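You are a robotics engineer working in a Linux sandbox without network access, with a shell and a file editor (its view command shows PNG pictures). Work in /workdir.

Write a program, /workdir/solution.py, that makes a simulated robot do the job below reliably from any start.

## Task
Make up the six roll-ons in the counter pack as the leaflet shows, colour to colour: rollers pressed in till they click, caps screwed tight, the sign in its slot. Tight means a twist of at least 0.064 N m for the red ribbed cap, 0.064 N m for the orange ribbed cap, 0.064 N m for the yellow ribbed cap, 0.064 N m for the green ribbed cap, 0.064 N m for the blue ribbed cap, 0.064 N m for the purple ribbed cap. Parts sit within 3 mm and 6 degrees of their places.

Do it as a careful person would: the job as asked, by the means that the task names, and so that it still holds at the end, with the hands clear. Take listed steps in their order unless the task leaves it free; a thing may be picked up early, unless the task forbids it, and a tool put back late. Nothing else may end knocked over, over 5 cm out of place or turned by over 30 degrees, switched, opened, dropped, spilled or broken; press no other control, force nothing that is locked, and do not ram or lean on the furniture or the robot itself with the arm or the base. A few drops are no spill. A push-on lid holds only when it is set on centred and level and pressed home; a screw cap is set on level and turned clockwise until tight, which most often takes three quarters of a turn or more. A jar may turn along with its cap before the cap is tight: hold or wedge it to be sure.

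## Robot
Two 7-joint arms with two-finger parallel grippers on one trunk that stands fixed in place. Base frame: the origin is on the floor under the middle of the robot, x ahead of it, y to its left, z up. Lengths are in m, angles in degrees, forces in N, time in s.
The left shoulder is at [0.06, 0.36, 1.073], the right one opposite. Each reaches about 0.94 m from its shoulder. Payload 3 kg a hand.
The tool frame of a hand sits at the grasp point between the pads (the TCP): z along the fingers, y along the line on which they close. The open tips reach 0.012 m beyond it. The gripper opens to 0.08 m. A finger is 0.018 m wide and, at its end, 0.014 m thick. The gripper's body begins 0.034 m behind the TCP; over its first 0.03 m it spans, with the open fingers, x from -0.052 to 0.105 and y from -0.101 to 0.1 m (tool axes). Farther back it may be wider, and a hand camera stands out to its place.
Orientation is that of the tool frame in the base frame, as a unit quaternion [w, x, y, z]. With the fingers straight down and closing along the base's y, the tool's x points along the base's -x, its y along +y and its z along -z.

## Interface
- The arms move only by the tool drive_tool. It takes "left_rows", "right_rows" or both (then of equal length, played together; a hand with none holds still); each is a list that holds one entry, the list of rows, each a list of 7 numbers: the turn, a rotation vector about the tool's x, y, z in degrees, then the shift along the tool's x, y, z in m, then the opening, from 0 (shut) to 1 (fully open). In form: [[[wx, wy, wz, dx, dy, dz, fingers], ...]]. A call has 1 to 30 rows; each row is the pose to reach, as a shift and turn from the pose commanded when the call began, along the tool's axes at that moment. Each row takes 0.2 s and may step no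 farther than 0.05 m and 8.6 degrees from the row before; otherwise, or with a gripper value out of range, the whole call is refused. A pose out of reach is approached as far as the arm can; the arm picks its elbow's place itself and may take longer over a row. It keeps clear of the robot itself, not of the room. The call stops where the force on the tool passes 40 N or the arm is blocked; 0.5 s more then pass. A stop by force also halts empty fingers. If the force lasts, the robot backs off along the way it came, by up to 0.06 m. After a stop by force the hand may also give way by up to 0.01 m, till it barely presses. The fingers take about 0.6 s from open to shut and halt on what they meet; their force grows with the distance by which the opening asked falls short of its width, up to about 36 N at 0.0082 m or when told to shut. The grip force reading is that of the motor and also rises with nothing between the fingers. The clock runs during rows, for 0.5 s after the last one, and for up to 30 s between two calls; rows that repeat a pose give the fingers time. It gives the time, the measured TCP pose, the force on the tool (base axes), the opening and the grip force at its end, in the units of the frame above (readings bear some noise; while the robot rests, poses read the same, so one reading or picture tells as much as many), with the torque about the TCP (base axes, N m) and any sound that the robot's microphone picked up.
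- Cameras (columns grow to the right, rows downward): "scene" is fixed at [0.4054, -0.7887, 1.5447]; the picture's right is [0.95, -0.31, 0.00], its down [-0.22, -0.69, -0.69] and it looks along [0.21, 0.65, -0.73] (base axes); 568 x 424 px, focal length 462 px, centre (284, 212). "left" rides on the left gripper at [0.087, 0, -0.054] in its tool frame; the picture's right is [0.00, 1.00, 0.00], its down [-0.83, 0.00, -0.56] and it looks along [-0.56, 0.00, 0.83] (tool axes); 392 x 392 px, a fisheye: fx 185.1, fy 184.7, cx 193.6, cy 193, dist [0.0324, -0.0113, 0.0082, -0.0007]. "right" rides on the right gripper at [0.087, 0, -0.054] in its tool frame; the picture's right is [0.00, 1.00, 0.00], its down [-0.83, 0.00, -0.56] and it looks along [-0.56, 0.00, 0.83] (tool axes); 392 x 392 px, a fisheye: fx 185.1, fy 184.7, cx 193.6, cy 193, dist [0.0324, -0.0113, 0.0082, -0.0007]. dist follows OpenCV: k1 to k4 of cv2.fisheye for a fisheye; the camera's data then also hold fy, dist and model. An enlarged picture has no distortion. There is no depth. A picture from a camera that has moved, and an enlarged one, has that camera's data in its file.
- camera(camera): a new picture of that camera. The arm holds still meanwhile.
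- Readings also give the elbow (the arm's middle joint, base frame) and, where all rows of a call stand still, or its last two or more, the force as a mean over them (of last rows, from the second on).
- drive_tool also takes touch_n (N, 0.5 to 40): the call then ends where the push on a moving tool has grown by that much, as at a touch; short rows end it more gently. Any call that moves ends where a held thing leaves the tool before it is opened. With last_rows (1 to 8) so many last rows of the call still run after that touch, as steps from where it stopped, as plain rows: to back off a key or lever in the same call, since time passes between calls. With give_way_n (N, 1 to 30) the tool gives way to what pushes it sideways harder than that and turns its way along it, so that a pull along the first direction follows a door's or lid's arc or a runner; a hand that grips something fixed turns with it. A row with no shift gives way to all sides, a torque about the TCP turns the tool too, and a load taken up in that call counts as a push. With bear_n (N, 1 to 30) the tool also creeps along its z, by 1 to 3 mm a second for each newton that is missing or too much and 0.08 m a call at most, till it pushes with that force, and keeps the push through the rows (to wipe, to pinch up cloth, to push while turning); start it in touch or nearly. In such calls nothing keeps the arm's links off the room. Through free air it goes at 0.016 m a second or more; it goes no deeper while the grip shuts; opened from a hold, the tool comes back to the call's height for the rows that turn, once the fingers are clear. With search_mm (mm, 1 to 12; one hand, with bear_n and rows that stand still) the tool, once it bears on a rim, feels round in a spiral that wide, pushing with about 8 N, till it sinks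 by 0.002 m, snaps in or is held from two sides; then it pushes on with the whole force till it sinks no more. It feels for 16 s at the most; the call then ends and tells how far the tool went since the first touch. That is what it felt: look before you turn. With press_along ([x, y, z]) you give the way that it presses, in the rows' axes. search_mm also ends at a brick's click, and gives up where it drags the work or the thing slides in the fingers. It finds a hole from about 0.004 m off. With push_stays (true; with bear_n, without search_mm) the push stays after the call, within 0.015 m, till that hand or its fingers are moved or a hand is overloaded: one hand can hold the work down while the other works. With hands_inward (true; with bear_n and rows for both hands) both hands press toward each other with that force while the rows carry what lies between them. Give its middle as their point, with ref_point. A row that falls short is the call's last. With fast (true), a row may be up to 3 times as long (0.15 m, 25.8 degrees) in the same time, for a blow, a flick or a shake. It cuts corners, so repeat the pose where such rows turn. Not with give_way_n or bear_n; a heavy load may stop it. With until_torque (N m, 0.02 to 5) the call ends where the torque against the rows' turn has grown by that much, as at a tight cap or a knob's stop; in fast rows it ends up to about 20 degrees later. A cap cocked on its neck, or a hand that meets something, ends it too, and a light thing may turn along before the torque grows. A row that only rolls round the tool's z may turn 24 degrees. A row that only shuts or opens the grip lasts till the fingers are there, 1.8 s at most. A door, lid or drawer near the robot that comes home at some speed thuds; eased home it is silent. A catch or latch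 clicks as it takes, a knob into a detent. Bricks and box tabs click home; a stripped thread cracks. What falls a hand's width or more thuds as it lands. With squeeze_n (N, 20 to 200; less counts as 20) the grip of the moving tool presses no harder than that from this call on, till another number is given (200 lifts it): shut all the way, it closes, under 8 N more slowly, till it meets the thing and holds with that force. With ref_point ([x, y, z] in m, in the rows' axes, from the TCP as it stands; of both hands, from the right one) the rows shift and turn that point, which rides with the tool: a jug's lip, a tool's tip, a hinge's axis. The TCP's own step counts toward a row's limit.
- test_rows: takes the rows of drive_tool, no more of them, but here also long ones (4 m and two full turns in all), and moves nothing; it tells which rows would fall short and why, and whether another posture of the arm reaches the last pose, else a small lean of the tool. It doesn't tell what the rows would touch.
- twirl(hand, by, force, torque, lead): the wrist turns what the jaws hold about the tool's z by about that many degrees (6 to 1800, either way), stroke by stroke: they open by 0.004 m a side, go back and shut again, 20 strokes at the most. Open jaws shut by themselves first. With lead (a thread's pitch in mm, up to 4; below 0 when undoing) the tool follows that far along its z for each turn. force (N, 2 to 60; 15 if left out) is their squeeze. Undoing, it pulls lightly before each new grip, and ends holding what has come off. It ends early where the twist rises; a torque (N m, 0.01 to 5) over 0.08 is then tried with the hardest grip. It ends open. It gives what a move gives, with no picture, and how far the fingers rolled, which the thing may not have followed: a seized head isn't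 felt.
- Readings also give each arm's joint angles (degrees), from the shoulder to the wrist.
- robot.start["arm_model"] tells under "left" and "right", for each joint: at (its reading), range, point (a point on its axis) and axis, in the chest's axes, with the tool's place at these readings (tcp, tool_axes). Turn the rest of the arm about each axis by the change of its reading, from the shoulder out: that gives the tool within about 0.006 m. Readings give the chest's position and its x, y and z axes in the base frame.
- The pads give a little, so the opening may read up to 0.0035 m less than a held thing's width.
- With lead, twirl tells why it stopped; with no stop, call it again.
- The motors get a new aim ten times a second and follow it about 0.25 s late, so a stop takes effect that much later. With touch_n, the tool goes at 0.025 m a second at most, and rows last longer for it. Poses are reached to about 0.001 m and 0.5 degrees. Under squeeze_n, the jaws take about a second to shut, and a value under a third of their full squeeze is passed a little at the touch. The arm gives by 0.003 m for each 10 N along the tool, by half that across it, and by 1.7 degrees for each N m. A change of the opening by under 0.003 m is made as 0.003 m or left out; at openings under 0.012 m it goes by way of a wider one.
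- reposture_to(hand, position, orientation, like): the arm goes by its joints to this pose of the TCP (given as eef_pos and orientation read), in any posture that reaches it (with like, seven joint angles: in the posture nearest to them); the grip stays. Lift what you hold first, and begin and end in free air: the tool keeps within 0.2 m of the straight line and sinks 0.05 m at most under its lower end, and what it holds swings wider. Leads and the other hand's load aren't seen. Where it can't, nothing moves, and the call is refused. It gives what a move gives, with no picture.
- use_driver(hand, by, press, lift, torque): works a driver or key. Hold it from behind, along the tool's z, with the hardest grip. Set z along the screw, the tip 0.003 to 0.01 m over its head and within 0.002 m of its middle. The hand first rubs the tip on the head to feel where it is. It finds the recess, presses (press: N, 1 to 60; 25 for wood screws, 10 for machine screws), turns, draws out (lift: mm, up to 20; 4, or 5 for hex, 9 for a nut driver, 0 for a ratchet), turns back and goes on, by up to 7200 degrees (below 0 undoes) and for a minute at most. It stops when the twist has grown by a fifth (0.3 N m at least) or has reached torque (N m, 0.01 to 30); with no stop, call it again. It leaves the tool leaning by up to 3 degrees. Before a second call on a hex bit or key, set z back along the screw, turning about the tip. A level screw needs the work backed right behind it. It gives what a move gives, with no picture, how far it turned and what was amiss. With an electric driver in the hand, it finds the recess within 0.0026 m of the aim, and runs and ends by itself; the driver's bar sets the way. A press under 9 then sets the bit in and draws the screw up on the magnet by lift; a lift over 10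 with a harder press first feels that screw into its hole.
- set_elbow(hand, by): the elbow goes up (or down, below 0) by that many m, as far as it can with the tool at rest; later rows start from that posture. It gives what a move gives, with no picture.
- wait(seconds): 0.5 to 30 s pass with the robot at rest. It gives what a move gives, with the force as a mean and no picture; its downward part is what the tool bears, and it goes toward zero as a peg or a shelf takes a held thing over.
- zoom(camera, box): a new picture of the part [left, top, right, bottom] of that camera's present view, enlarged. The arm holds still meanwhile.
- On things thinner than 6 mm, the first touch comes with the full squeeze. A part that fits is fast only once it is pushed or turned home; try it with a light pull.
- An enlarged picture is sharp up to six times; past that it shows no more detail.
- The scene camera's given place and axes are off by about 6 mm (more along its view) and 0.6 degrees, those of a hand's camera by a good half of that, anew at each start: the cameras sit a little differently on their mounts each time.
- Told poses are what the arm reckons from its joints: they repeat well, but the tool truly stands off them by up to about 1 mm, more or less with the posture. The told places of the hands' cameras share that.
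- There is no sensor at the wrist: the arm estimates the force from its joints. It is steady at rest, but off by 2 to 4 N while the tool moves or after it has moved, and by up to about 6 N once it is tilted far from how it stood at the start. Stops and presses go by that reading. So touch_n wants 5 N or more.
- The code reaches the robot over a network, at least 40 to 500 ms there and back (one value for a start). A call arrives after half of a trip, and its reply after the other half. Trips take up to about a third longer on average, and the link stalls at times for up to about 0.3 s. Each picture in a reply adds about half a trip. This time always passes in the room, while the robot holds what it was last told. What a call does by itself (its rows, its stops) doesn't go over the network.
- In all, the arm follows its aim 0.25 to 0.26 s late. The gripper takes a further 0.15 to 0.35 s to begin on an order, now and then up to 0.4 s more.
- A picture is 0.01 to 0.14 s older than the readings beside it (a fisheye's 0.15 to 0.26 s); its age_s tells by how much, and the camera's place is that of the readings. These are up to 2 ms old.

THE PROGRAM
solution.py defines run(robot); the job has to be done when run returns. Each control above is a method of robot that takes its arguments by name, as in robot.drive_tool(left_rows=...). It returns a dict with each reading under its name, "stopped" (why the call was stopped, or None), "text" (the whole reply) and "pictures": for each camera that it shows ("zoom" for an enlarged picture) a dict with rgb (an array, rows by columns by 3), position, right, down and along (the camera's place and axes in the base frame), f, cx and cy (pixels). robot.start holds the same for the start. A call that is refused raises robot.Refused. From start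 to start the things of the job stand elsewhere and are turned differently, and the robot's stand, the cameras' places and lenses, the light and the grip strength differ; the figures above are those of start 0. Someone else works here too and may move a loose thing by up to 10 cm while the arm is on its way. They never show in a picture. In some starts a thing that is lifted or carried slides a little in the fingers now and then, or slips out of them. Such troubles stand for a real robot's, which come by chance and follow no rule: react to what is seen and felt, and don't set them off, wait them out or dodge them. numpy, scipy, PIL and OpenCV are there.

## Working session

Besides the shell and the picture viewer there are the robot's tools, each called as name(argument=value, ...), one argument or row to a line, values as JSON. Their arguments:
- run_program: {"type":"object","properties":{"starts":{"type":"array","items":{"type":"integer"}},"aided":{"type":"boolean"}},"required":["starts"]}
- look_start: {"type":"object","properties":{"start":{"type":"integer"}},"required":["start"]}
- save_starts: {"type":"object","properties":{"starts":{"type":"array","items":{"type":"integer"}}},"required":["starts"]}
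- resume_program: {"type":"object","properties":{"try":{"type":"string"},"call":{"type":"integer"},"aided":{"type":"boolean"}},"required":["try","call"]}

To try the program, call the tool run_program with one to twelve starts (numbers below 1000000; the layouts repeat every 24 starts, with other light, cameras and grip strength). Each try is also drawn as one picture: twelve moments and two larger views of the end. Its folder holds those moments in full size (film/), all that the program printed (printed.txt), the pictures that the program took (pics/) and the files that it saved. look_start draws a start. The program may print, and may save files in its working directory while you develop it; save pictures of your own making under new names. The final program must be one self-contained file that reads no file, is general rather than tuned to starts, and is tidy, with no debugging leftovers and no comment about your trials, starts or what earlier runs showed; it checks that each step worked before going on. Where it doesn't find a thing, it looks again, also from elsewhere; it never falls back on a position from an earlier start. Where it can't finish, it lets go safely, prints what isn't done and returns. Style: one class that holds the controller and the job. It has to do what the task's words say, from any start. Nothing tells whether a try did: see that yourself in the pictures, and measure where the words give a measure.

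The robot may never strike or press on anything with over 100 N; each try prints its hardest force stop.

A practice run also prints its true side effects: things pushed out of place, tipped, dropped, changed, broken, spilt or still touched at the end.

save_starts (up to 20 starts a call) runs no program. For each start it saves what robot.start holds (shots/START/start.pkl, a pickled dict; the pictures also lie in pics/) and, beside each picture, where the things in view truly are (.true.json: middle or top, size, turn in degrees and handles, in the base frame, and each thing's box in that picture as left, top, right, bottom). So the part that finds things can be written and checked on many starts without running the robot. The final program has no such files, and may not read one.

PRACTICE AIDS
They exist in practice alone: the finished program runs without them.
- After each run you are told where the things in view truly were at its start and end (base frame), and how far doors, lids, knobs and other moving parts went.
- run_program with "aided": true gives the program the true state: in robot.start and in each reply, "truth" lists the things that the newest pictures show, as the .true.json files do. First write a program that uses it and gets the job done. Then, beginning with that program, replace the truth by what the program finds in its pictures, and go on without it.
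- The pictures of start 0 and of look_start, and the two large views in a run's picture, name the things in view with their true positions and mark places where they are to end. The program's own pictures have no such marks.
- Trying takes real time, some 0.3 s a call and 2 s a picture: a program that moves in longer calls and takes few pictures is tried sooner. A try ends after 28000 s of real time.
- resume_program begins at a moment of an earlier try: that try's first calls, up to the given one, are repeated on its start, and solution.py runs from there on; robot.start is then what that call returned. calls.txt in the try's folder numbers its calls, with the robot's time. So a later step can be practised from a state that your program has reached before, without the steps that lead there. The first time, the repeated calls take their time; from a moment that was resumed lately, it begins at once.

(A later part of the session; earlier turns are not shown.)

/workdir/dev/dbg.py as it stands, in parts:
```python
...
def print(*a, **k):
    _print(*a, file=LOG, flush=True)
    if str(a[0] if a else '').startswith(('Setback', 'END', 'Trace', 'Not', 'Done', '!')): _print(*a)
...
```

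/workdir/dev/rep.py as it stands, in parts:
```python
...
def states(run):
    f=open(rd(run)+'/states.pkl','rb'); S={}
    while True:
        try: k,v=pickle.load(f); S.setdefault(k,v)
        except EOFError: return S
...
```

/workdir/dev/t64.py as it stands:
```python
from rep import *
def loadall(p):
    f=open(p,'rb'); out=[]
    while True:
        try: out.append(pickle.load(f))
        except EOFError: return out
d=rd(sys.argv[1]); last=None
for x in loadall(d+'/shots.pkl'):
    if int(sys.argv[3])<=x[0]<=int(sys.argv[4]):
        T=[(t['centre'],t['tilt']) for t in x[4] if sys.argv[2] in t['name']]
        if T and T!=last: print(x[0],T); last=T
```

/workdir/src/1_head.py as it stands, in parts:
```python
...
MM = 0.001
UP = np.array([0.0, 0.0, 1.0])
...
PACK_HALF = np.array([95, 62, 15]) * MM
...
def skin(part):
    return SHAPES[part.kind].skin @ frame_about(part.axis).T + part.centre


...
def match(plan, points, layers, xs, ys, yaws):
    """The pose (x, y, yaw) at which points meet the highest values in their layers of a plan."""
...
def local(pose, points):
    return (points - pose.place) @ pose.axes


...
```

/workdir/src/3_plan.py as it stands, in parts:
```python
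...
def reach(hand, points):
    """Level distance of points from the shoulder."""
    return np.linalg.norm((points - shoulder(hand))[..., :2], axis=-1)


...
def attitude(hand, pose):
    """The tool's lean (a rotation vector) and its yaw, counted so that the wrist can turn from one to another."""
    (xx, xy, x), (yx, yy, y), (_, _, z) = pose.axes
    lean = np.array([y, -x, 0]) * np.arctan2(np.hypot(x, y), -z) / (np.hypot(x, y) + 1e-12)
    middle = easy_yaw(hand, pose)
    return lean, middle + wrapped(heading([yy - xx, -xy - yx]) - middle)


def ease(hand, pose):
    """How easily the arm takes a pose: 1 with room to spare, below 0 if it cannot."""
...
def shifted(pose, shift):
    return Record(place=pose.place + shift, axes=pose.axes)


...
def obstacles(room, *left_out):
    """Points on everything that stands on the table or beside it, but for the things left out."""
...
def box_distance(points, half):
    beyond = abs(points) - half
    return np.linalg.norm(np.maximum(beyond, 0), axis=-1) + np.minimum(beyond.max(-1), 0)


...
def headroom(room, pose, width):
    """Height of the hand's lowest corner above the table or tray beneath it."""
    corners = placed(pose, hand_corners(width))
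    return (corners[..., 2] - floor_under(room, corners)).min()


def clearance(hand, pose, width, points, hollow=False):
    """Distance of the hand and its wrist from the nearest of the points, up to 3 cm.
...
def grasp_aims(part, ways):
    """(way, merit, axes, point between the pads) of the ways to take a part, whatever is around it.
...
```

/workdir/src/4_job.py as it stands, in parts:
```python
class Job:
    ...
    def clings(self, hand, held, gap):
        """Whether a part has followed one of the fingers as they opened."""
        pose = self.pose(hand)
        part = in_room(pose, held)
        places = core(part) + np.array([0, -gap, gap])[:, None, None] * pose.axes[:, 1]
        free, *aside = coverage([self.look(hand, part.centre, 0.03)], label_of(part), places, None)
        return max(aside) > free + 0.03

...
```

View /workdir/tmp/a.png

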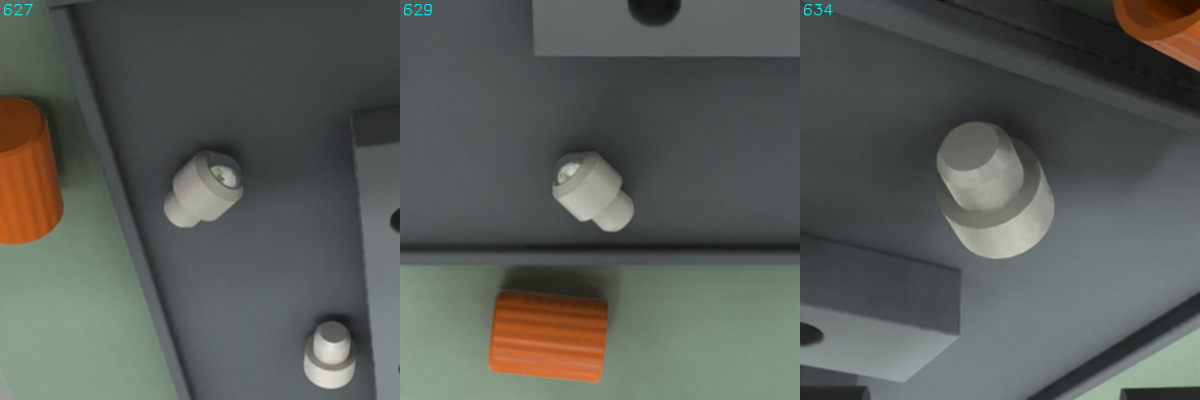

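```bash
cd /workdir; export OMP_NUM_THREADS=1 OPENBLAS_NUM_THREADS=1; grep -v "touch\|sight\|grip \|secure" runs/052_start56/log.txt | cut -c1-170 | tail -42 | head -30; cd dev; python3 t64.py 052_start56 "blue slim" 0 800; cd ..; sed -n 1,110p src/1_head.py
```

```text
[403 t793 c83 q13,-1] make_room  -99
*[403 t793 c85 q13,-1] slide_tray left [-89.1  12.5   0. ]
[403 t793 c85 q13,-1] drag  [-89.1  12.5   0. ] 0.034
[412 t823 c85 q-14,-1] survey
  survey pack err [0.2 1.5] -0.1 sign True b4:70 c0:86 p:75 c4:74 c3:73 c5:71 c1:68 p:64 c2:62 p:52 p:49 p:45 p:42 mount [ 0.2  2.2 -1.4 -0.6  0.1 -0.6] [-3.8  0.1 -4.   
*[472 t884 c106 q3,23] advance bottle
  INSP bottle q0.80 vote 1.00 err [-1.8  1.9  0.1] tilt 90 (est 90)
[477 t918 c107 q15,19] pick left fetch m-0.1 bottle4 [873.8 433.1 749.9] yaw30 lean10
Setback: the bottle has moved.
*[483 t928 c107 q10,19] free_hands
[487 t937 c107 q13,19] survey
  survey pack err [-0.   1.3] -0.2 sign True b4:72 c0:88 c4:74 p:73 c5:70 c3:69 c1:68 p:66 c2:63 p:55 p:52 p:49 p:45 mount [ 0.2  2.2 -1.4 -0.6  0.1 -0.6] [-3.8  0.1 -4. 
*[547 t997 c129 q-1,50] advance bottle
[547 t997 c130 q-1,50] make_room  -99
Setback: there is no way to grasp a bottle.
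*[547 t997 c130 q-1,50] free_hands
[551 t1027 c130 q-1,-1] survey
  survey pack err [0.2 1.6] -0.2 sign True b4:71 c0:86 c4:73 c3:73 p:73 c5:71 c1:70 p:64 c2:62 p:54 p:53 p:50 p:43 mount [ 0.2  2.2 -1.4 -0.6  0.1 -0.6] [-3.8  0.1 -4.   
*[610 t1086 c150 q21,26] advance bottle
[610 t1086 c151 q21,26] make_room  -99
Setback: there is no way to grasp a bottle.
*[610 t1086 c151 q21,26] free_hands
[613 t1113 c151 q21,21] survey
  survey pack err [0.3 1.3] -0.0 sign True b4:70 c0:84 c3:75 c5:74 c4:72 p:71 c1:66 p:63 c2:61 p:56 p:52 p:47 p:43 mount [ 0.2  2.2 -1.4 -0.6  0.1 -0.6] [-3.8  0.1 -4.   
*[673 t1174 c170 q-1,53] advance bottle
[673 t1174 c171 q-1,53] make_room  -99
Setback: there is no way to grasp a bottle.
*[673 t1174 c171 q-1,53] free_hands
[677 t1202 c171 q-1,-1] survey
  survey pack err [-0.   1.2] -0.2 sign True b4:73 c0:89 p:76 c4:74 c5:73 c3:72 c1:70 p:66 c2:64 p:51 p:48 p:48 p:45 mount [ 0.2  2.2 -1.4 -0.6  0.1 -0.6] [-3.8  0.1 -4. 
6 [([0.872, 0.435, 0.75], 90)]
483 [([0.962, 0.417, 0.75], 90)]
"""Makes up six roll-ons in a counter pack: bottles, roller plugs, screw caps, sign."""
from itertools import islice, permutations, product
from types import SimpleNamespace as Record

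import cv2
import numpy as np
from scipy.ndimage import map_coordinates, percentile_filter
from scipy.optimize import least_squares, minimize
from scipy.spatial import KDTree
from scipy.spatial.transform import Rotation

MM = 0.001
UP = np.array([0.0, 0.0, 1.0])
SIDE = {"left": 1, "right": -1}
OTHER = {"left": "right", "right": "left"}
TABLE = 0.74

# Picture labels. The six colours come first, in the order of the pack's holes.
COLOURS = ("red", "orange", "yellow", "green", "blue", "purple")
HUE_LIMITS = (8, 36, 80, 180, 245, 315)
WHITE, BLACK, GREY, CLOTH, UNSEEN = range(6, 11)
CREAM = np.array([1.0, 0.96, 0.86])

# The pack, in its own frame: the origin is the middle of its top.
PACK_TOP = 0.77
PACK_HALF = np.array([95, 62, 15]) * MM
HOLES = np.array([[x, y, 0] for y in (14, -36) for x in (-62, 0, 62)]) * MM
RING_RADIUS = 18.3 * MM
SLOT, SLOT_DEPTH = np.array([0, 49, 0]) * MM, 0.02
SIGN_HALF = np.array([75, 1.5, 57.5]) * MM
SIGN_DOTS = np.array([[19.6 * (i - 2.5), 0, -4.2] for i in range(6)]) * MM

# Trays and what is fixed on them (x of the middle, half sizes, height of the top), in the tray's frame.
TRAY_HALF, TRAY_FLOOR, TRAY_RIM = np.array([140, 130]) * MM, 0.746, 0.750
FITTINGS = {"left": [(0.014, 0.017, 0.095, 0.766), (-0.051, 0.017, 0.095, 0.766), (0.095, 0.012, 0.085, 0.762)],
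            "right": [(-0.018, 0.012, 0.085, 0.758), (-0.070, 0.012, 0.085, 0.758)]}
LEAFLET_HALF, LEAFLET_SLOPE = 0.215, 55

# Round parts: (height, radius) in mm from the middle, upward as they are assembled.
PROFILES = {
    "bottle": [(-32, 9.6), (18.5, 9.9), (21.5, 7.1), (32, 7.0)],
    "plug": [(-10.4, 4.3), (-9.6, 5), (-2.1, 5), (-2, 7.2), (6.5, 7.2), (8.5, 5.2), (10.2, 2.5)],
    "cap": [(-14, 10.5), (13.2, 10.5), (14, 9.8)],
}

SEAT = {"bottle": 0.778, "plug": 0.8125, "cap": 0.814}  # Height of the middle in the finished pack.
GRIP_ABOVE = {"bottle": (0.014, 0.019), "plug": (0.0105,), "cap": (0.015,)}  # TCP from the middle, upright.
GRIP_BELOW = {"bottle": 0.012, "plug": 0.012, "cap": 0.008}  # The same crosswise, to hand over.
PROUD = {"bottle": 0, "plug": 0.0015, "cap": 0.006}  # Height above the seat at which a part first rests.
ENTRY = {"bottle": 0.024, "plug": 0.007, "cap": 0.018}  # Its way down to there from the mouth that it enters.
TOP = {"bottle": 0.81, "plug": 0.823, "cap": 0.8285}
ABOVE_PARTS = 0.8555  # Height of the TCP at which the fingertips are clear of a loose cap.
TWIST_GRIP, SIGN_SLANT, ROCKING = 0.008, 12, 7
LONGEST_WIPE = 0.07  # The fingertips slip a little on the pack while they draw it along.
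OPENINGS = {"bottle": {"direct": (17, 22), "hand over": (17, 22), "fetch": (11, 70)},  # What a good grip reads, in mm.
            "plug": {"direct": (11.5, 15), "hand over": (7, 10), "fetch": (6, 25)},
            "cap": {"direct": (18, 22), "hand over": (18, 22), "fetch": (16, 37)}}

# The arms.
SHOULDER = np.array([0.06, 0.36, 1.073])
ARM_LENGTH, WRIST_BEHIND, WRIST_ASIDE, WRIST_RADIUS, WRIST_RANGE = 0.719, 0.207, 0.088, 0.075, 148
EASY_REACH, UPRIGHT_REACH = 0.77, 0.793  # From the shoulder, with the fingers straight down.
FULL_OPENING, PRESS_WIDTH, FINGERTIP, STROKE = 0.08, 0.072, 0.012, 270
HAND_SWEEP = 0.12  # The room that a hand needs around a cap to turn it.
GIVE = 0.52 * MM  # How far the commanded pose lies beyond the true one for each newton of a press.

# Plan views of the table: corner, cell size and number of cells.
PLAN_CORNER, CELL, PLAN_SIZE = np.array([0.44, -0.74]), 2 * MM, (330, 760)
LEVER = 0.1  # Fits count an angle as the arc it makes at this radius.
SIGN_PLAY = np.array([[1, 0, 0, 0, 0, 0], [0, 1, 0, 0, 0, 0], [0, 0, 0, 0, 0, 1], [0, -SIGN_HALF[2] / LEVER, 0, 1, 0, 0]])

CAMERA_PLACE, CAMERA_TILT = np.array([0.0866, 0, -0.0537]), 34.2
CAMERA_AXES = Rotation.from_euler("zy", [90, -CAMERA_TILT], degrees=True).as_matrix()

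# Places for the left hand; the right one's are mirrored.
PARK, PARK_JOINTS = np.array([0.45, 0.45, 1.08]), [-13, -20, 0, 140, 0, 55, -58]
SURVEY_EYES = np.array([[0.55, 0.33, 1.15], [0.70, 0.12, 1.15], [0.90, 0.30, 1.15], [0.79, 0.55, 1.15]])
SURVEY_AIM = np.array([0.74, 0.33, 0.75])
SURVEY_TILES = np.array([[x, y, 0.75] for y in (0.10, 0.33, 0.56) for x in (0.61, 0.84)])


def unit(v):
    return v / np.linalg.norm(v, axis=-1, keepdims=True)


def turn(axis, degrees):
    """Matrix of a turn about the axis 'x', 'y' or 'z'."""
    return Rotation.from_euler(axis, degrees, degrees=True).as_matrix()


def tool_axes(yaw, pitch=0, roll=0):
    """Fingers down, camera looking along the yaw; a positive pitch lowers the camera."""
    return turn("z", yaw) @ np.diag([-1.0, 1, -1]) @ turn("y", -pitch) @ turn("x", roll)


def frame_about(axis):
    """Right-handed axes whose third is the given one."""
    first = unit(np.cross(np.eye(3)[np.argmin(abs(axis))], axis))
    return np.column_stack([first, np.cross(axis, first), axis])


def circle(count):
    angle = np.arange(count) * 2 * np.pi / count
    return np.column_stack([np.cos(angle), np.sin(angle), np.zeros(count)])


def lattice(*ranges):
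    return np.stack(np.meshgrid(*ranges, indexing="ij"), -1).reshape(-1, len(ranges))
```

View /workdir/runs/052_start56/film.png

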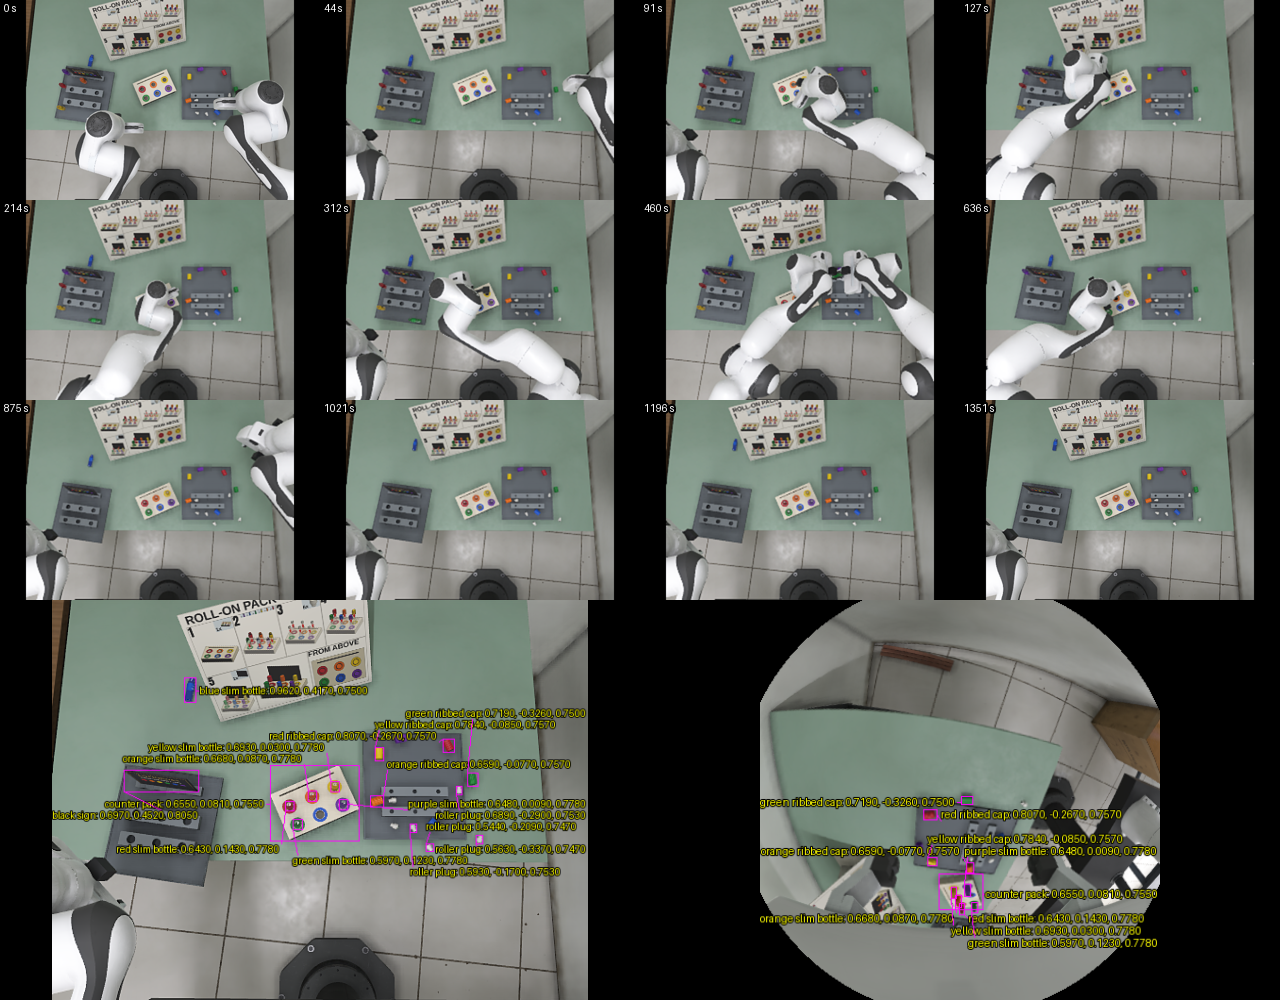

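```bash
cd /workdir; export OMP_NUM_THREADS=1 OPENBLAS_NUM_THREADS=1; cat > dev/t71.py <<'E'
from rep import *
np.set_printoptions(precision=3,suppress=True)
S=states('052_start56'); st=S[547]; r=st['room']
p=[q for q in r.parts if q.kind=='bottle'][0]; print(p.centre,p.axis,reach('left',p.centre),'leaflet',r.leaflet.place,r.leaflet.yaw,r.sides, len(r.failures))
pts=obstacles(r,p); own=skin(p)[::2]
rows=[]
for way,merit,axes,point in grasp_aims(p,['fetch']):
    pose=Record(place=point,axes=axes); e=ease('left',pose)
    if e>0:
        w=min(2*abs((own-point)@axes[:,1]).max()+.007,.08); raised=max(2*MM-headroom(r,pose,w),0); q=shifted(pose,raised*UP)
        rows.append((e,merit,attitude('left',pose)[1],np.degrees(np.linalg.norm(attitude('left',pose)[0])),(point-p.centre)@p.axis,raised,local(q,point)[2],clearance('left',q,w,own,True),clearance('left',q,w,pts)))
print(np.array(sorted(rows,reverse=True))[:20])
E
cd dev; python3 t71.py; cd ..; sed -n 110,347p src/1_head.py | grep -n "def hand_boxes" -A32
```

```text
[0.963 0.415 0.75 ] [ 0.993 -0.12   0.   ] 0.9042228475701312 leaflet [0.931 0.128 0.74 ] 16.0 [-0.508  0.762] 1
[[   0.235   -5.187 -177.531   51.043   -0.028    0.011    0.007    0.007   -0.048]
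 [   0.23    -5.627 -171.92    50.      -0.028    0.007    0.004    0.012   -0.049]
 [   0.223   -5.649 -181.308   51.043   -0.028    0.011    0.007    0.008   -0.05 ]
 [   0.2     -5.117 -182.538   41.47    -0.028    0.012    0.009    0.007   -0.038]
 [   0.186   -5.293 -171.92    40.      -0.028    0.007    0.005    0.012   -0.037]
 [   0.178   -5.044 -176.301   41.47    -0.028    0.012    0.009    0.007   -0.039]
 [   0.097   -4.437 -177.531   51.043   -0.022    0.011    0.007    0.006   -0.042]
 [   0.093   -4.877 -171.92    50.      -0.022    0.007    0.004    0.011   -0.043]
 [   0.086   -4.899 -181.308   51.043   -0.022    0.011    0.007    0.007   -0.045]
 [   0.078   -2.877 -186.92    50.      -0.022    0.007    0.004    0.004   -0.041]
 [   0.075   -3.293 -186.92    40.      -0.028    0.007    0.005    0.004   -0.038]
 [   0.075   -3.627 -186.92    50.      -0.028    0.007    0.004    0.004   -0.047]
 [   0.06    -4.367 -182.538   41.47    -0.022    0.012    0.009    0.006   -0.032]
 [   0.045   -4.543 -171.92    40.      -0.022    0.007    0.005    0.011   -0.031]
 [   0.038   -4.294 -176.301   41.47    -0.022    0.012    0.009    0.006   -0.033]
 [   0.029   -2.543 -186.92    40.      -0.022    0.007    0.005    0.004   -0.032]]
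134:def hand_boxes(width):
135-    """The hand as boxes in its tool frame: (middles, half sizes, axes); the fingers come first."""
136-    y = width / MM / 2
137-    rows = [(0, side * (y + a), z, *half, 0) for a, z, half in
138-            ((7, 2.5, (9, 7, 9.5)), (14.5, -11, (9.5, 5.5, 4)), (18, -24.5, (10.5, 7.5, 9.5))) for side in (1, -1)]
139-    rows += [(0, 0, -42, 20.5, 102, 8, 0), (0, 0, -60, 24.5, 102, 10, 0), (0, 0, -89, 32, 102, 19, 0),
140-             (-40.5, 0, -62.5, 11.5, 16, 17.5, 0), (92.5, 0, -64.5, 12.5, 13, 12.5, -34),
141-             (58, 0, -82, 30, 5, 5, -20), (0, 0, -160, 48, 95, 52, 0)]
142-    rows = np.array(rows, float)
143-    return rows[:, :3] * MM, rows[:, 3:6] * MM, turn("y", rows[:, 6])
144-
145-
146-def hand_corners(width):
147-    middles, halves, axes = hand_boxes(width)
148-    return middles[:, None] + (lattice(*[(-1, 1)] * 3) * halves[:, None]) @ axes.transpose(0, 2, 1)
149-
150-
151-def develop(shot, mount, white):
152-    """Gives a picture its corrected camera and its labels, with the hand blanked out."""
153-    shot.eye, shot.axes = remounted(shot, mount).eye, remounted(shot, mount).axes
154-    shot.labels, shot.gaps = classify(shot.rgb, white, shot.scale), {}
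155-    blank = np.zeros_like(shot.labels)
156-    for corners in hand_corners(shot.width)[:7]:
157-        pixels = project(shot, corners @ shot.tool.axes.T + shot.tool.place)[0]
158-        cv2.fillConvexPoly(blank, cv2.convexHull(np.rint(pixels).astype(np.int32)), 1)
159-    span = 2 * int(0.008 * shot.f) + 1
160-    shot.labels[cv2.dilate(blank, np.ones((span, span))) > 0] = UNSEEN
161-
162-
163-def remounted(shot, mount):
164-    """The shot's camera, moved from its told place by a shift and a small turn."""
165-    return Record(**{**vars(shot), "eye": shot.told_eye + shot.told_axes @ mount[:3],
166-                     "axes": shot.told_axes @ Rotation.from_rotvec(mount[3:] / LEVER).as_matrix()})
```

```bash
cd /workdir; for s in 68 66; do echo == $s; grep -n -B7 -A2 "fingertips met\|force on the tool\|passed 40\|40 N" runs/052_start$s/log.txt | cut -c1-200 | head -34; done; echo; grep -h -o "stopped in row [0-9]* ([a-z]* hand): [a-z ]*" runs/052_start*/log.txt | sed 's/row [0-9]*//' | sort | uniq -c; grep -c "rocking" runs/052_start*/log.txt | tr '\n' ' '; grep -h "clings" runs/052_start*/log.txt | awk '{print $3}' | sort | uniq -c; grep -h "came along" runs/052_start*/log.txt
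```

```text
== 68
1-*[0 t0 c1 q4,4] free_hands
2-[4 t7 c1 q-12,-13] survey
3-  survey pack err [0.1 0.7] -0.3 sign True b2:90 b0:81 b1:78 b4:78 c1:94 b5:72 c2:89 c0:88 c4:87 b3:65 c5:85 c3:83 p:71 p:69 p:67 p:64 p:57 p:56 mount [-0.2  3.2  0.1  0.2  0.5 -0.3] [ 1.8 -0.3 -3.2
4-[98 t148 c37 q-22,24] wipe  [-40.  10.   0.]
5-  touch [101] short 0.6 z 776.4 F[-1.6 -2.   2.4]
6:Setback: the fingertips met nothing.
7-*[101 t183 c37 q-3,24] free_hands
8-[105 t192 c37 q-21,24] survey
--
408-  bear [1518] 12  at [630.3 -43.6 823.7] F[-4.3 -1.7  3.3] op 20.5
409-  clings [1521] False true y None
410-  grip 20.5 F[-2.4 -1.5 -2. ]
411-  bear [1529] 12  at [631.4 -43.8 822.4] F[-3.1 -2.   0.5] op 20.5
412-  clings [1532] False true y None
413-  touch [1539] short 6.3 z 840.8 F[-2.2  0.4  1.2]
414-  grip 20.5 F[-3.4 -2.2 -1.9]
415:   [1547] stopped in row 11 (left hand): the force on the tool passed its limit at 40 N (the readings are from after the stop); the commanded pose is now the measured one
416-  bear [1547] 30  at [632.6 -44.  819.6] F[-4.8  0.6  2.5] op 20.2
417-  clings [1550] True true y None
== 66
318-  bear [1335] 12  at [742.2  80.1 822.7] F[0.6 0.6 1.4] op 20.0
319-  clings [1338] False true y -1.5
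320-  grip 20.0 F[-1.9  1.  -4.7]
321-  bear [1346] 12  at [742.3  79.8 822.1] F[-0.4 -0.2  2. ] op 20.0
322-  clings [1349] False true y -0.7
323-  touch [1356] short 6.2 z 840.7 F[-1.3  0.3 -2.1]
324-  grip 20.0 F[ 0.   0.7 -3.5]
325:   [1364] stopped in row 26 (left hand): the force on the tool passed its limit at 40 N (the readings are from after the stop); the commanded pose is now the measured one
326-  bear [1364] 30  at [744.   80.1 811.3] F[-3.2  1.1  1. ] op 20.0
327-  clings [1367] False true y -0.7

     14 stopped in  (left hand): it sank and bears again
      2 stopped in  (left hand): the force on the tool passed its limit at 
      5 stopped in  (left hand): the held thing left the tool
      4 stopped in  (right hand): it sank and bears again
      6 stopped in  (right hand): the held thing left the tool
runs/052_start49/log.txt:1 runs/052_start50/log.txt:1 runs/052_start51/log.txt:2 runs/052_start55/log.txt:10 runs/052_start56/log.txt:0 runs/052_start58/log.txt:3 runs/052_start61/log.txt:11 runs/052_start62/log.txt:1 runs/052_start64/log.txt:0 runs/052_start66/log.txt:1 runs/052_start68/log.txt:2 runs/052_start71/log.txt:0     398 False
     17 True
```

```bash
cd /workdir; for s in 50 51 58 66; do echo == $s; grep -n -B5 -A0 "reads 0.0" runs/052_start$s/log.txt | cut -c1-200; done; echo; grep -h -B4 "left the tool" runs/052_start*/log.txt | grep -v "touch\|grip \|INSP" | cut -c1-130
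```

```text
== 50
219-*[990 t1858 c235 q8,-19] advance plug
220-[990 t1858 c236 q8,-19] make_room  -3.268343066756804
221-  INSP plug q0.70 vote 1.00 err [ 0.7  1.7 -0.2] tilt 90 (est 90)
222-[994 t1872 c241 q8,-2] pick right fetch m-3.3 plugNone [ 824.3 -322.7  753.2] yaw51 lean51
223-  touch [1000] short 0.6 z 767.9 F[0.2 0.4 1.7]
224:Setback: the grip on the plug reads 0.0 mm.
== 51
102-*[566 t1066 c192 q10,25] advance bottle
103-[566 t1066 c195 q10,25] make_room  -3.8432126773893915
104-  INSP bottle q0.79 vote 1.00 err [-1.1 -0.4  0.1] tilt 90 (est 90)
105-[571 t1110 c207 q1,21] pick left fetch m-3.8 bottle3 [743.1 506.4 755.9] yaw121 lean51
106-  touch [577] short 0.5 z 769.4 F[-2.5  1.7 -2. ]
107:Setback: the grip on the bottle reads 0.0 mm.
== 58
411-[1612 t3141 c205 q-1,36] pick right hand over m0.8 cap5 [ 730.9 -240.2  756.5] yaw125 lean0
412-  touch [1619] short 0.6 z 760.0 F[-2.2 -0.8  1.9]
413-  grip 19.6 F[-2.3 -0.5  1.7]
414-*[1621 t3155 c205 q-1,36] hand_over right
415-  touch [1629] short 0.9 z 873.1 F[ 2.7 -1.5  1.9]
416:Setback: the grip on the cap reads 0.0 mm.
== 66
64-  touch [354] short 0.5 z 754.3 F[ 0.1  0.2 -1.8]
65-*[358 t739 c81 q0,-1] advance bottle
66-  INSP bottle q0.71 vote 1.00 err [-1.  -0.3  0.1] tilt 90 (est 90)
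67-[364 t755 c82 q-14,39] pick right hand over m1.0 bottle5 [614.  140.3 749.9] yaw-16 lean0
68-  touch [371] short 0.4 z 754.1 F[ 0.4 -0.3  2.1]
69:Setback: the grip on the bottle reads 0.0 mm.

[699 t1394 c110 q-1,-21] pick right hand over m0.8 plugNone [ 786.7 -419.9  747.2] yaw-123 lean0
*[708 t1409 c110 q-1,-13] hand_over right
   [709] stopped in row 1 (right hand): the held thing left the tool; the commanded pose is now the measured one
--
*[1586 t3196 c174 q-1,10] hand_over right
  clings [1600] False true y None
   [1605] stopped (left hand): the held thing left the tool; the commanded pose is now the measured one
--
[1823 t3532 c243 q16,23] pick right fetch m-2.6 cap1 [ 610.6 -196.   756.5] yaw25 lean0
[1831 t3549 c243 q16,18] set_down right
   [1832] stopped in row 5 (right hand): the held thing left the tool; the commanded pose is now the measured one
Setback: the right hand did not get there (stopped in row 5 (right hand): the held thing left the tool; the commanded pose is now 
--
[293 t570 c78 q4,-1] pick left direct m1.0 bottle3 [680.6 338.2 778. ] yaw47 lean0
   [302] stopped in row 2 (left hand): the held thing left the tool; the commanded pose is now the measured one
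--
[1024 t2015 c188 q3,-1] pick left hand over m-0.2 cap1 [ 582.4 -169.6  756.5] yaw7 lean10
   [1032] stopped in row 2 (left hand): the held thing left the tool; the commanded pose is now the measured one
--
[1204 t2346 c203 q-1,-11] pick right hand over m0.3 cap2 [ 784.7 -271.5  756.5] yaw-81 lean10
*[1212 t2360 c203 q-1,-7] hand_over right
   [1213] stopped in row 5 (right hand): the held thing left the tool; the commanded pose is now the measured one
--
[1539 t3022 c254 q24,-1] pick right fetch m-1.3 cap3 [555.7 -30.9 750.5] yaw31 lean10
[1550 t3048 c254 q2,16] set_down right
   [1552] stopped in row 15 (right hand): the held thing left the tool; the commanded pose is now the measured one
--
[1653 t3206 c273 q45,22] pick left hand over m1.0 cap3 [744.4 148.7 750.5] yaw-61 lean0
*[1662 t3223 c273 q37,22] hand_over left
   [1663] stopped in row 9 (left hand): the held thing left the tool; the commanded pose is now the measured one
--
[675 t1382 c138 q12,22] pick right hand over m1.0 plugNone [ 584.2 -320.8  747.2] yaw-65 lean0
*[684 t1398 c138 q12,21] hand_over right
   [688] stopped in row 5 (right hand): the held thing left the tool; the commanded pose is now the measured one
--
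[253 t519 c78 q-26,-1] pick left direct m1.0 bottle4 [683.7 445.3 778. ] yaw37 lean0
[262 t536 c78 q-22,-1] set_down left
   [263] stopped in row 1 (left hand): the held thing left the tool; the commanded pose is now the measured one
--
[629 t1292 c137 q12,-1] pick left fetch m-0.7 plugNone [ 586.1 -151.5  753.2] yaw117 lean20
[637 t1314 c137 q-34,-1] set_down left
   [639] stopped in row 6 (left hand): the held thing left the tool; the commanded pose is now the measured one
```

```bash
cd /workdir; export OMP_NUM_THREADS=1 OPENBLAS_NUM_THREADS=1; grep -h "clings.*True" runs/052_start*/log.txt | awk '{print $2,$6}' | tr '\n' ' '; echo; grep -c "clings.*True" runs/052_start*/log.txt | tr '\n' ' '; echo; cd dev; python3 t64.py 052_start68 "counter pack" 0 170; python3 t64.py 052_start51 "green slim" 500 700;  python3 t64.py 052_start66 "purple slim" 300 450; sed -n 224,234p ../runs/052_start50/log.txt | cut -c1-150; sed -n 416,426p ../runs/052_start58/log.txt | cut -c1-150; sed -n 417,424p ../runs/052_start68/log.txt | cut -c1-150
```

```text
[1398] -0.7 [1402] -0.7 [1406] 4.2 [1660] None [1792] -2.5 [1285] -4.8 [1602] None [1642] None [1810] None [1638] 4.7 [1642] 3.0 [1749] -0.4 [1979] -3.4 [1377] -3.7 [1745] None [1335] None [1550] None 
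runs/052_start49/log.txt:0 runs/052_start50/log.txt:3 runs/052_start51/log.txt:2 runs/052_start55/log.txt:1 runs/052_start56/log.txt:0 runs/052_start58/log.txt:3 runs/052_start61/log.txt:0 runs/052_start62/log.txt:0 runs/052_start64/log.txt:4 runs/052_start66/log.txt:2 runs/052_start68/log.txt:2 runs/052_start71/log.txt:0 
6 [([0.732, 0.029, 0.755], 0)]
107 [([0.637, 0.032, 0.755], 0)]
509 [([0.742, 0.506, 0.756], 90)]
585 [([0.765, 0.511, 0.756], 90)]
669 [([0.793, 0.199, 0.75], 90)]
699 [([0.632, 0.127, 0.87], 1)]
317 [([0.749, 0.5, 0.75], 90)]
362 [([0.613, 0.14, 0.75], 90)]
370 [([0.6, 0.162, 0.75], 90)]
Setback: the grip on the plug reads 0.0 mm.
*[1002 t1888 c241 q8,-36] free_hands
[1007 t1899 c241 q8,-1] survey
  survey pack err [ 0.8 -0.5] -0.0 sign True c5:86 c1:78 c0:75 c2:69 c3:68 c4:64 p:78 mount [-0.5 -0.3 -7.9  0.1 -0.1 -0.3] [-0.2  2.2 -6.4 -0.2  0.2 
*[1067 t1953 c255 q-1,26] advance plug
[1067 t1953 c256 q-1,26] make_room  -3.7216163692563113
  INSP plug q0.77 vote 1.00 err [ 0.2  1.7 -0.2] tilt 90 (est 90)
[1071 t1980 c261 q-1,9] pick right fetch m-3.4 plugNone [ 826.8 -319.7  753.2] yaw-48 lean20
  touch [1077] short 0.2 z 762.3 F[0.7 0.3 2.2]
  grip 20.0 F[0.4 0.1 1.9]
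[1079 t1994 c261 q-1,5] set_down right
Setback: the grip on the cap reads 0.0 mm.
*[1635 t3188 c206 q2,47] free_hands
[1636 t3189 c206 q2,47] set_down right
  touch [1639] short 4.7 z 758.7 F[-0.6  0.8  1.2]
  clings [1642] True true y None
  clings [1646] False true y None
[1651 t3212 c207 q2,-2] survey
  survey pack err [ 0.6 -0.5] -0.0 sign True c5:76 c1:66 mount [ 4.7  1.3 -4.1 -0.1  0.1  0.7] [ 1.3 -2.1  4.1 -0.2  0.4 -0.2]
*[1711 t3268 c213 q-1,26] advance cap
  INSP cap q0.92 vote 0.13 err None no truth
[1715 t3286 c215 q-1,30] pick right hand over m1.0 cap5 [ 735.9 -114.1  750.5] yaw-15 lean0
  clings [1550] True true y None
  clings [1554] False true y None
  grip 20.5 F[-1.8 -1.5 -1.7]
  bear [1561] 28  at [631.  -43.1 819.5] F[-0.1 -2.1  0.7] op 20.2
  clings [1564] False true y None
*[1567 t3197 c152 q40,-1] take_sign
  touch [1578] short 0.5 z 849.3 F[-2.4 -0.9  1.6]
  grip 2.5 F[-2.8 -1.   1.9]
```

```bash
cd /workdir; export OMP_NUM_THREADS=1 OPENBLAS_NUM_THREADS=1; cat > dev/t72.py <<'E'
from rep import *
import re
np.set_printoptions(precision=3,suppress=True)
for d in sorted(glob.glob('/workdir/runs/04[346]_*')+glob.glob('/workdir/runs/052_*')):
    try: L=open(d+'/log.txt').read().split('\n')
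    except: continue
    S=None
    for i,l in enumerate(L):
        m=re.search(r'\[(\d+)\].*\((\w+) hand\): the held thing left',l)
        if m:
            S=S or states(d.split('/')[-1]); n=int(m.group(1)); k=min((k for k in S if k>=n),default=None)
            if k is None: continue
            st=S[k]; p=np.array(st['readings'][m.group(2)+'_eef_pos']); r=st['room']
            step=[x for x in L[:i] if re.match(r'\*?\[\d+ t',x)][-1].split('] ')[1].split()[0]
            print(d[-11:],n,step,p,'edge %.0f'%((p[0]-r.front)*1e3),'off pack %.0f'%(box_distance(local(r.pack,p)[:2],PACK_HALF[:2])*1e3))
E
cd dev; python3 t72.py; cd ..; sed -n 1,286p src/2_find.py
```

```text
/043_start3 1271 hand_over [ 0.732 -0.26   0.83 ] edge 170 off pack 232
/043_start6 1048 put_in [ 0.669 -0.107  0.86 ] edge 107 off pack 74
/043_start8 971 hand_over [ 0.788 -0.188  0.81 ] edge 276 off pack 212
/043_start9 622 hand_over [ 0.672 -0.321  0.83 ] edge 110 off pack 335
044_start10 460 put_in [ 0.661 -0.15   0.875] edge 99 off pack 126
044_start10 1282 hand_over [ 0.687 -0.393  0.817] edge 125 off pack 368
044_start19 1298 pick [ 0.764 -0.245  0.781] edge 252 off pack 272
044_start20 519 put_in [ 0.648 -0.115  0.86 ] edge 136 off pack 40
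044_start20 952 put_in [ 0.592 -0.184  0.845] edge 80 off pack 129
044_start20 1484 hand_over [ 0.676 -0.292  0.813] edge 164 off pack 211
044_start20 1583 hand_over [ 0.591 -0.228  0.831] edge 79 off pack 164
044_start21 1088 hand_over [ 0.711 -0.21   0.861] edge 199 off pack 194
/044_start7 1172 hand_over [ 0.651 -0.209  0.83 ] edge 139 off pack 213
046_start24 540 hand_over [ 0.632 -0.3    0.797] edge 120 off pack 163
046_start39 1553 set_down [ 0.783 -0.204  0.815] edge 221 off pack 211
046_start46 926 hand_over [ 0.658 -0.344  0.786] edge 146 off pack 349
052_start55 709 hand_over [ 0.786 -0.408  0.8  ] edge 274 off pack 366
052_start55 1605 hand_over [ 0.651 -0.222  0.835] edge 139 off pack 196
052_start58 1832 set_down [ 0.647 -0.203  0.789] edge 85 off pack 169
052_start64 302 pick [0.68  0.338 0.834] edge 168 off pack 151
052_start64 1032 pick [ 0.582 -0.162  0.795] edge 70 off pack 164
052_start64 1213 hand_over [ 0.781 -0.234  0.801] edge 269 off pack 257
052_start64 1552 set_down [ 0.74  -0.094  0.815] edge 228 off pack 115
052_start64 1663 hand_over [0.78  0.122 0.811] edge 268 off pack 103
052_start66 688 hand_over [ 0.682 -0.241  0.841] edge 120 off pack 205
052_start71 263 set_down [0.684 0.441 0.835] edge 172 off pack 351
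052_start71 639 set_down [ 0.586 -0.086  0.845] edge 74 off pack 56


def border(half_x, half_y, step):
    """Points on the sides of a level rectangle."""
    xs, ys = (np.linspace(-half, half, 2 + int(2 * half / step)) for half in (half_x, half_y))
    return np.vstack([lattice(xs, [-half_y, half_y], [0]), lattice([-half_x, half_x], ys, [0])])


def find_furniture(shots):
    """The trays, the foot of the leaflet and the table's outline."""
    cloth = plan_view(shots, 0.745)[..., CLOTH]
    plan = cv2.GaussianBlur(np.dstack([cloth < 0.25, cloth > 0.25]).astype(np.float32), (0, 0), 1.5)
    inner, outer = (border(*(TRAY_HALF + margin), 0.02) for margin in (-0.003, 0.003))
    rim, layers = np.vstack([inner, outer]), np.repeat([0, 1], [len(inner), len(outer)])
    trays = {}
    for hand, side in SIDE.items():
        pose = match(plan, rim, layers, np.arange(0.56, 0.85, 0.006), side * np.arange(0.02, 0.6, 0.006),
                     np.arange(-30, 31, 3))[1]
        trays[hand] = level_pose(*pose, 0)
    foot = lattice([0.005], np.linspace(-0.2, 0.2, 21), [0])
    ends = lattice([0.02, 0.04, 0.06], [-1, 1], [0])
    inner = np.vstack([foot, ends * [1, LEAFLET_HALF - 0.01, 0]])
    outer = np.vstack([foot - [0.01, 0, 0], ends * [1, LEAFLET_HALF + 0.01, 0]])
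    pose = match(plan, np.vstack([inner, outer]), np.repeat([0, 1], len(inner)), np.arange(0.86, 1.03, 0.006),
                 np.arange(-0.3, 0.5, 0.008), np.arange(-30, 31, 3))[1]
    rows, columns = ((cloth > 0.5).mean(axis) > 0.2 for axis in (1, 0))
    front = PLAN_CORNER[0] + CELL * rows.argmax()
    sides = PLAN_CORNER[1] + CELL * np.flatnonzero(columns)[[0, -1]]
    return Record(trays=trays, leaflet=level_pose(*pose, TABLE), front=front, sides=sides)


def in_view(shot, points, sign=None):
    """Which points are in the picture, hidden neither by the fingers nor by the sign."""
    seen = lookup(shot, shot.labels, points, UNSEEN) != UNSEEN
    return seen if sign is None else seen & ~behind_sign(shot.eye, points, sign)


def behind_sign(eye, points, sign):
    eye, points = local(sign, eye), local(sign, points)
    crossing = eye + (points - eye) * (eye[1] / (eye[1] - points[..., 1:2] + 1e-9))
    return (eye[1] * points[..., 1] < 0) & (abs(crossing[..., ::2]) < SIGN_HALF[::2] + 2 * MM).all(-1)


def nudged(pose, x):
    """A pose after a shift and a small turn, both along its own axes."""
    return Record(place=pose.place + pose.axes @ x[:3],
                  axes=pose.axes @ Rotation.from_rotvec(x[3:] / LEVER).as_matrix())


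def fit_sign(sign, shots, free, tolerances=(4, 1.5, 0.5)):
    """Fits the sign to its dots and its outline; free holds the ways it can move as rows."""
    dots = SIGN_DOTS[:, None] + 7 * MM * circle(10)[:, [0, 2, 1]]
    edge = border(SIGN_HALF[0], SIGN_HALF[2], 0.012)[:, [0, 2, 1]]
    edge = edge[edge[:, 2] > -0.035]
    for tolerance in tolerances:
        marks = []
        for shot in shots:
            facing = unit(local(sign, shot.eye))[1]
            if abs(facing) > 0.12:
                face = np.array([-np.sign(facing), 1, 1]), np.array([0, np.sign(facing) * SIGN_HALF[1], 0])
                marks += [(shot, colour, dot * face[0] + face[1]) for colour, dot in enumerate(dots)]
                marks.append((shot, BLACK, edge - face[1] * (edge[:, 2:] > 0.055)))
        marks = [(shot, label, points[in_view(shot, placed(sign, points))]) for shot, label, points in marks]
        marks = [mark for mark in marks if len(mark[2])]
        if not marks:
            return sign, 0

        def gaps(x):
            pose = nudged(sign, x @ free)
            return np.concatenate([edge_gap(shot, label, placed(pose, points)) for shot, label, points in marks])

        x = settle(gaps, np.zeros(len(free)), tolerance * MM)
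        sign, misfit = nudged(sign, x @ free), abs(gaps(x))
    return sign, np.mean(misfit < MM)


def upright_sign(tray):
    foot = placed(tray, np.array([FITTINGS["left"][2][0], 0, 0.748]))
    return Record(place=foot + SIGN_HALF[2] * UP, axes=turn("z", heading(tray.axes[:, 0]) - 90))


def slotted_sign(pack):
    return Record(place=placed(pack, SLOT) + (SIGN_HALF[2] - SLOT_DEPTH) * UP, axes=pack.axes)


def find_sign(shots, upright):
    """The sign near an upright pose in its holder or its slot, where it can lean a little either way."""
    sign, quality = fit_sign(upright, shots, SIGN_PLAY)
    return sign if quality > 0.3 else None


def label_of(part):
    return WHITE if part.kind == "plug" else part.colour


def coverage(shots, label, points, sign):
    """Share of the sightings of each set of points that bear the label."""
    hits = total = 0
    for shot in shots:
        seen = in_view(shot, points, sign)
        hits = hits + (seen & (lookup(shot, shot.labels, points, UNSEEN) == label)).sum(-1)
        total = total + seen.sum(-1)
    return hits / np.maximum(total, points.shape[-2] * min(len(shots), 2) * 0.6)


def is_capped(shots, room, hole):
    """Whether a cap shows where it belongs in the pack."""
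    points = seated(room.pack, "cap", hole).centre + np.array([5, 8, 11])[:, None, None] * MM * UP + 4 * MM * circle(5)
    return coverage(shots, hole, points.reshape(-1, 3), room.sign) > 0.4


def fit_part(part, shots, sign=None, free=None, tolerances=(3, 1.2, 0.5)):
    """Fits a round part to its silhouettes and rates the fit from 0 to 1.

    The rows of free are the shifts and turns that it may make; left out, it may make any.
    """
    label, shape = label_of(part), SHAPES[part.kind]
    part, free = Record(**{**vars(part), "quality": 0}), np.eye(6) if free is None else free
    for tolerance in tolerances:
        views = [(shot, outline(part, shot.eye)) for shot in shots]
        views = [(shot, points[in_view(shot, points, sign)] - part.centre) for shot, points in views]
        views = [view for view in views if len(view[1]) > 5]
        if not views:
            return part

        def motion(x):
            return (x @ free)[:3], Rotation.from_rotvec((x @ free)[3:] / shape.half).as_matrix()

        def gaps(x):
            shift, tilt = motion(x)
            found = [edge_gap(shot, label, part.centre + shift + points @ tilt.T) for shot, points in views]
            return np.concatenate(found + [0.02 * x, [(x @ free)[3:] @ part.axis]])

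        x = settle(gaps, np.zeros(len(free)), tolerance * MM)
        misfit = gaps(x)[:-len(free) - 1]
        part.centre, part.axis = part.centre + motion(x)[0], motion(x)[1] @ part.axis
    part.quality = np.mean(1 / (1 + (misfit / MM) ** 2)) * coverage(shots, label, core(part), sign) ** 0.5
    return part


def flipped(part):
    return Record(**{**vars(part), "axis": -part.axis})


def at_rest(part, room):
    """The part lying or standing, whichever is nearer, on the table or tray beneath it."""
    upright, shape = abs(part.axis[2]) > 0.8, SHAPES[part.kind]
    axis = unit(part.axis * (UP if upright else 1 - UP))
    height = floor_under(room, part.centre) + (shape.half if upright else shape.radius)
    return Record(**{**vars(part), "centre": np.r_[part.centre[:2], height], "axis": axis})


def closed_end(cap, shots):
    """Positive if the cap's axis points to its closed end: the open one is darker than its rim."""
    vote, steps = 0, np.linspace(-10, 10, 41)
    for shot in shots:
        way = np.sign((shot.eye - cap.centre) @ cap.axis)
        end = cap.centre + way * SHAPES["cap"].half * cap.axis
        facing = way * unit(shot.eye - end) @ cap.axis
        line = end + steps[:, None] * MM * unit(np.cross(shot.eye - end, cap.axis))
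        if facing > 0.3 and np.isin(lookup(shot, shot.labels, line, UNSEEN), (cap.colour, BLACK)).mean() > 0.8:
            light = lookup(shot, shot.rgb.max(2), line, 0)
            rim = min(light[steps < -7].max(), light[steps > 7].max()) + 1.0
            vote += way * facing * np.clip(np.median(light[abs(steps) < 4]) / rim - 0.82, -0.2, 0.2)
    return vote


def fit_contrast(part, shots, sign):
    """Slides and turns a pale part on its floor till its outline lies on edges, and rates these from 0 to 1."""
    part, slopes = Record(**vars(part)), 0.6 * MM * np.eye(3)[:, None]
    for blur in (MM, 0.4 * MM):
        views = []
        for shot in shots:
            points = outline(part, shot.eye)
            points = points[in_view(shot, points, sign)]
            rays, outward = unit(points - shot.eye), (part_distance(part, points + slopes)
                                                      - part_distance(part, points - slopes)).T
            outward = unit(outward - (outward * rays).sum(1, keepdims=True) * rays + 1e-12)
            tones = cv2.GaussianBlur(np.log(shot.rgb.astype(np.float32) + 10), (0, 0), max(0.6 * blur * shot.scale, 0.7))
            views += [(shot, tones, points - part.centre + [[[-blur]], [[blur]]] * outward)] * (len(points) > 5)

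        def moved(x, points):
            return part.centre + [x[0], x[1], 0] + points @ turn("z", x[2] * 6 / MM).T

        def dullness(x):
            steps = np.vstack([np.zeros((1, 3))] + [np.subtract(*cv2.remap(
                tones, project(shot, moved(x, pairs))[0].astype(np.float32) - 0.5, None, cv2.INTER_LINEAR))
                for shot, tones, pairs in views])
            light = steps.mean(1)
            tint = np.linalg.norm(steps - light[:, None], axis=1)
            return -np.tanh(np.hypot(np.maximum(light, -light / 2), 4 * tint) / 0.3).mean()

        found = minimize(dullness, np.zeros(3), method="Nelder-Mead",
                         options={"initial_simplex": np.eye(4, 3, -1) * blur, "xatol": 0.05 * MM, "fatol": 1e-3})
        part.axis, part.centre = moved(found.x, part.axis) - moved(found.x, np.zeros(3)), moved(found.x, np.zeros(3))
        part.contrast = -found.fun
    return part


def refine_plug(plug, shots, room):
    """The plug's pose from edges, which its shaded side and its shiny ball also show."""
    starts = [plug] + [at_rest(Record(**{**vars(plug), "axis": axis}), room) for axis in circle(12)]
    return max((fit_contrast(start, shots, room.sign) for start in starts), key=lambda fit: fit.contrast)


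def showing(shots, point):
    return [shot for shot in shots if in_view(shot, point[None])[0]]


def find_near(kind, colour, point, shots, room):
    """The best pose of a loose part near a point, from a wide choice of attitudes."""
    part, shape, shots = Record(kind=kind, colour=colour), SHAPES[kind], showing(shots, point)
    axes = np.vstack([UP] + [unit(circle(count) + rise * UP) for count, rise in ((6, 1.7), (12, 0.45), (16, 0))])
    cores = np.array([shape.core[::2] @ frame_about(axis).T for axis in axes])
    for step in shape.half / np.array([2, 3, 6]):
        shifts = step * lattice(*[(-1, 0, 1)] * 3)
        points = point + shifts[:, None, None] + cores
        scores = coverage(shots, label_of(part), points, room.sign) + np.zeros(points.shape[:2])
        scores -= 50 * np.maximum(TABLE + MM - points[..., 2].min(-1), 0)
        shift, attitude = np.unravel_index(scores.argmax(), scores.shape)
        point = point + shifts[shift]
    part.centre, part.axis, part.quality = point, axes[attitude], 0
    if scores.max() < 0.45:
        return part
    starts = [part] if kind == "cap" else [part, flipped(part)]
    loose = best([fit_part(start, shots, room.sign) for start in starts])
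    others = {"bottle": [-loose.axis], "plug": [-loose.axis, *circle(4)], "cap": [UP, *circle(8)[:4]]}[kind]
    starts = [Record(**{**vars(loose), "axis": axis}) for axis in [loose.axis, *others] if axis[2] > -0.8]
    resting = best([fit_part(at_rest(start, room), shots, room.sign, np.eye(6)[[0, 1, 5]]) for start in starts])
    part = resting if resting.quality > (0.65 if kind == "plug" else 0.85) * loose.quality else loose
    part.vote = closed_end(part, shots) if kind == "cap" else 1
    return part if part.vote >= 0 else flipped(part)


def best(fits):
    return max(fits, key=lambda fit: fit.quality)


def on_table(points, room):
    """Which points lie low over the table or a tray, but neither on the pack nor on the leaflet."""
    leaflet, pack, (x, y, z) = local(room.leaflet, points), local(room.pack, points), points.T
    on_cloth = (x > room.front) & (x < 1.05) & (y > room.sides[0] + 0.01) & (y < room.sides[1] - 0.01)
    return ((on_cloth | (floor_under(room, points) > TABLE)) & (z < 0.785)
            & ((leaflet[:, 0] < 0) | (abs(leaflet[:, 1]) > LEAFLET_HALF + 0.005))
            & (abs(pack[:, :2]) > PACK_HALF[:2]).any(1))


def find_parts(kind, colour, shots, room):
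    """All that may be loose parts of a kind and colour."""
    label = label_of(Record(kind=kind, colour=colour))
    seeds = []
    for shot in shots:
        _, _, stats, middles = cv2.connectedComponentsWithStats((shot.labels == label).astype(np.uint8))
        area = stats[1:, cv2.CC_STAT_AREA] / (shot.scale * MM) ** 2
        middles = middles[1:][(area > 50) & (area < (700 if kind == "plug" else 3000))] + 0.5
        seeds += [on_level(shot, middles, height) for height in (0.749, 0.757, 0.766, 0.778)]
    seeds = np.vstack(seeds)
    seeds = seeds[on_table(seeds, room)]
    scores = coverage(shots, label, seeds[:, None] + circle(5) * SHAPES[kind].radius / 2, room.sign)
    parts = []
    for _ in range(16 if kind == "plug" else 5):
        if not len(seeds) or scores.max() < 0.45:
            break
        seed = seeds[scores.argmax()]
        part = find_near(kind, colour, seed, shots, room)
        scores[np.linalg.norm(seeds - seed, axis=1) < 0.012] = 0
        if part.quality > 0.3 and on_table(part.centre[None], room)[0]:
            scores[part_distance(part, seeds) < 3 * MM] = 0
            parts.append(part)
    return parts


def find_loose(shots, room, wanted):
    """The likeliest loose parts, as many of each (kind, colour) as are wanted, no two in one place."""
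    wanted, found = list(wanted), []
    candidates = [part for name in set(wanted) for part in find_parts(*name, shots, room)]

    def doubt(part):
        failures = sum(np.linalg.norm(pose.place - part.centre) < 0.025 for pose in room.failures)
        return 0.2 * failures - part.quality - 0.2 * (part.kind == "bottle")

    for part in sorted(candidates, key=doubt):
        if (part.kind, part.colour) in wanted and all(part_distance(other, part.centre) > 3 * MM for other in found):
            wanted.remove((part.kind, part.colour))
            found.append(part)
    return found
```

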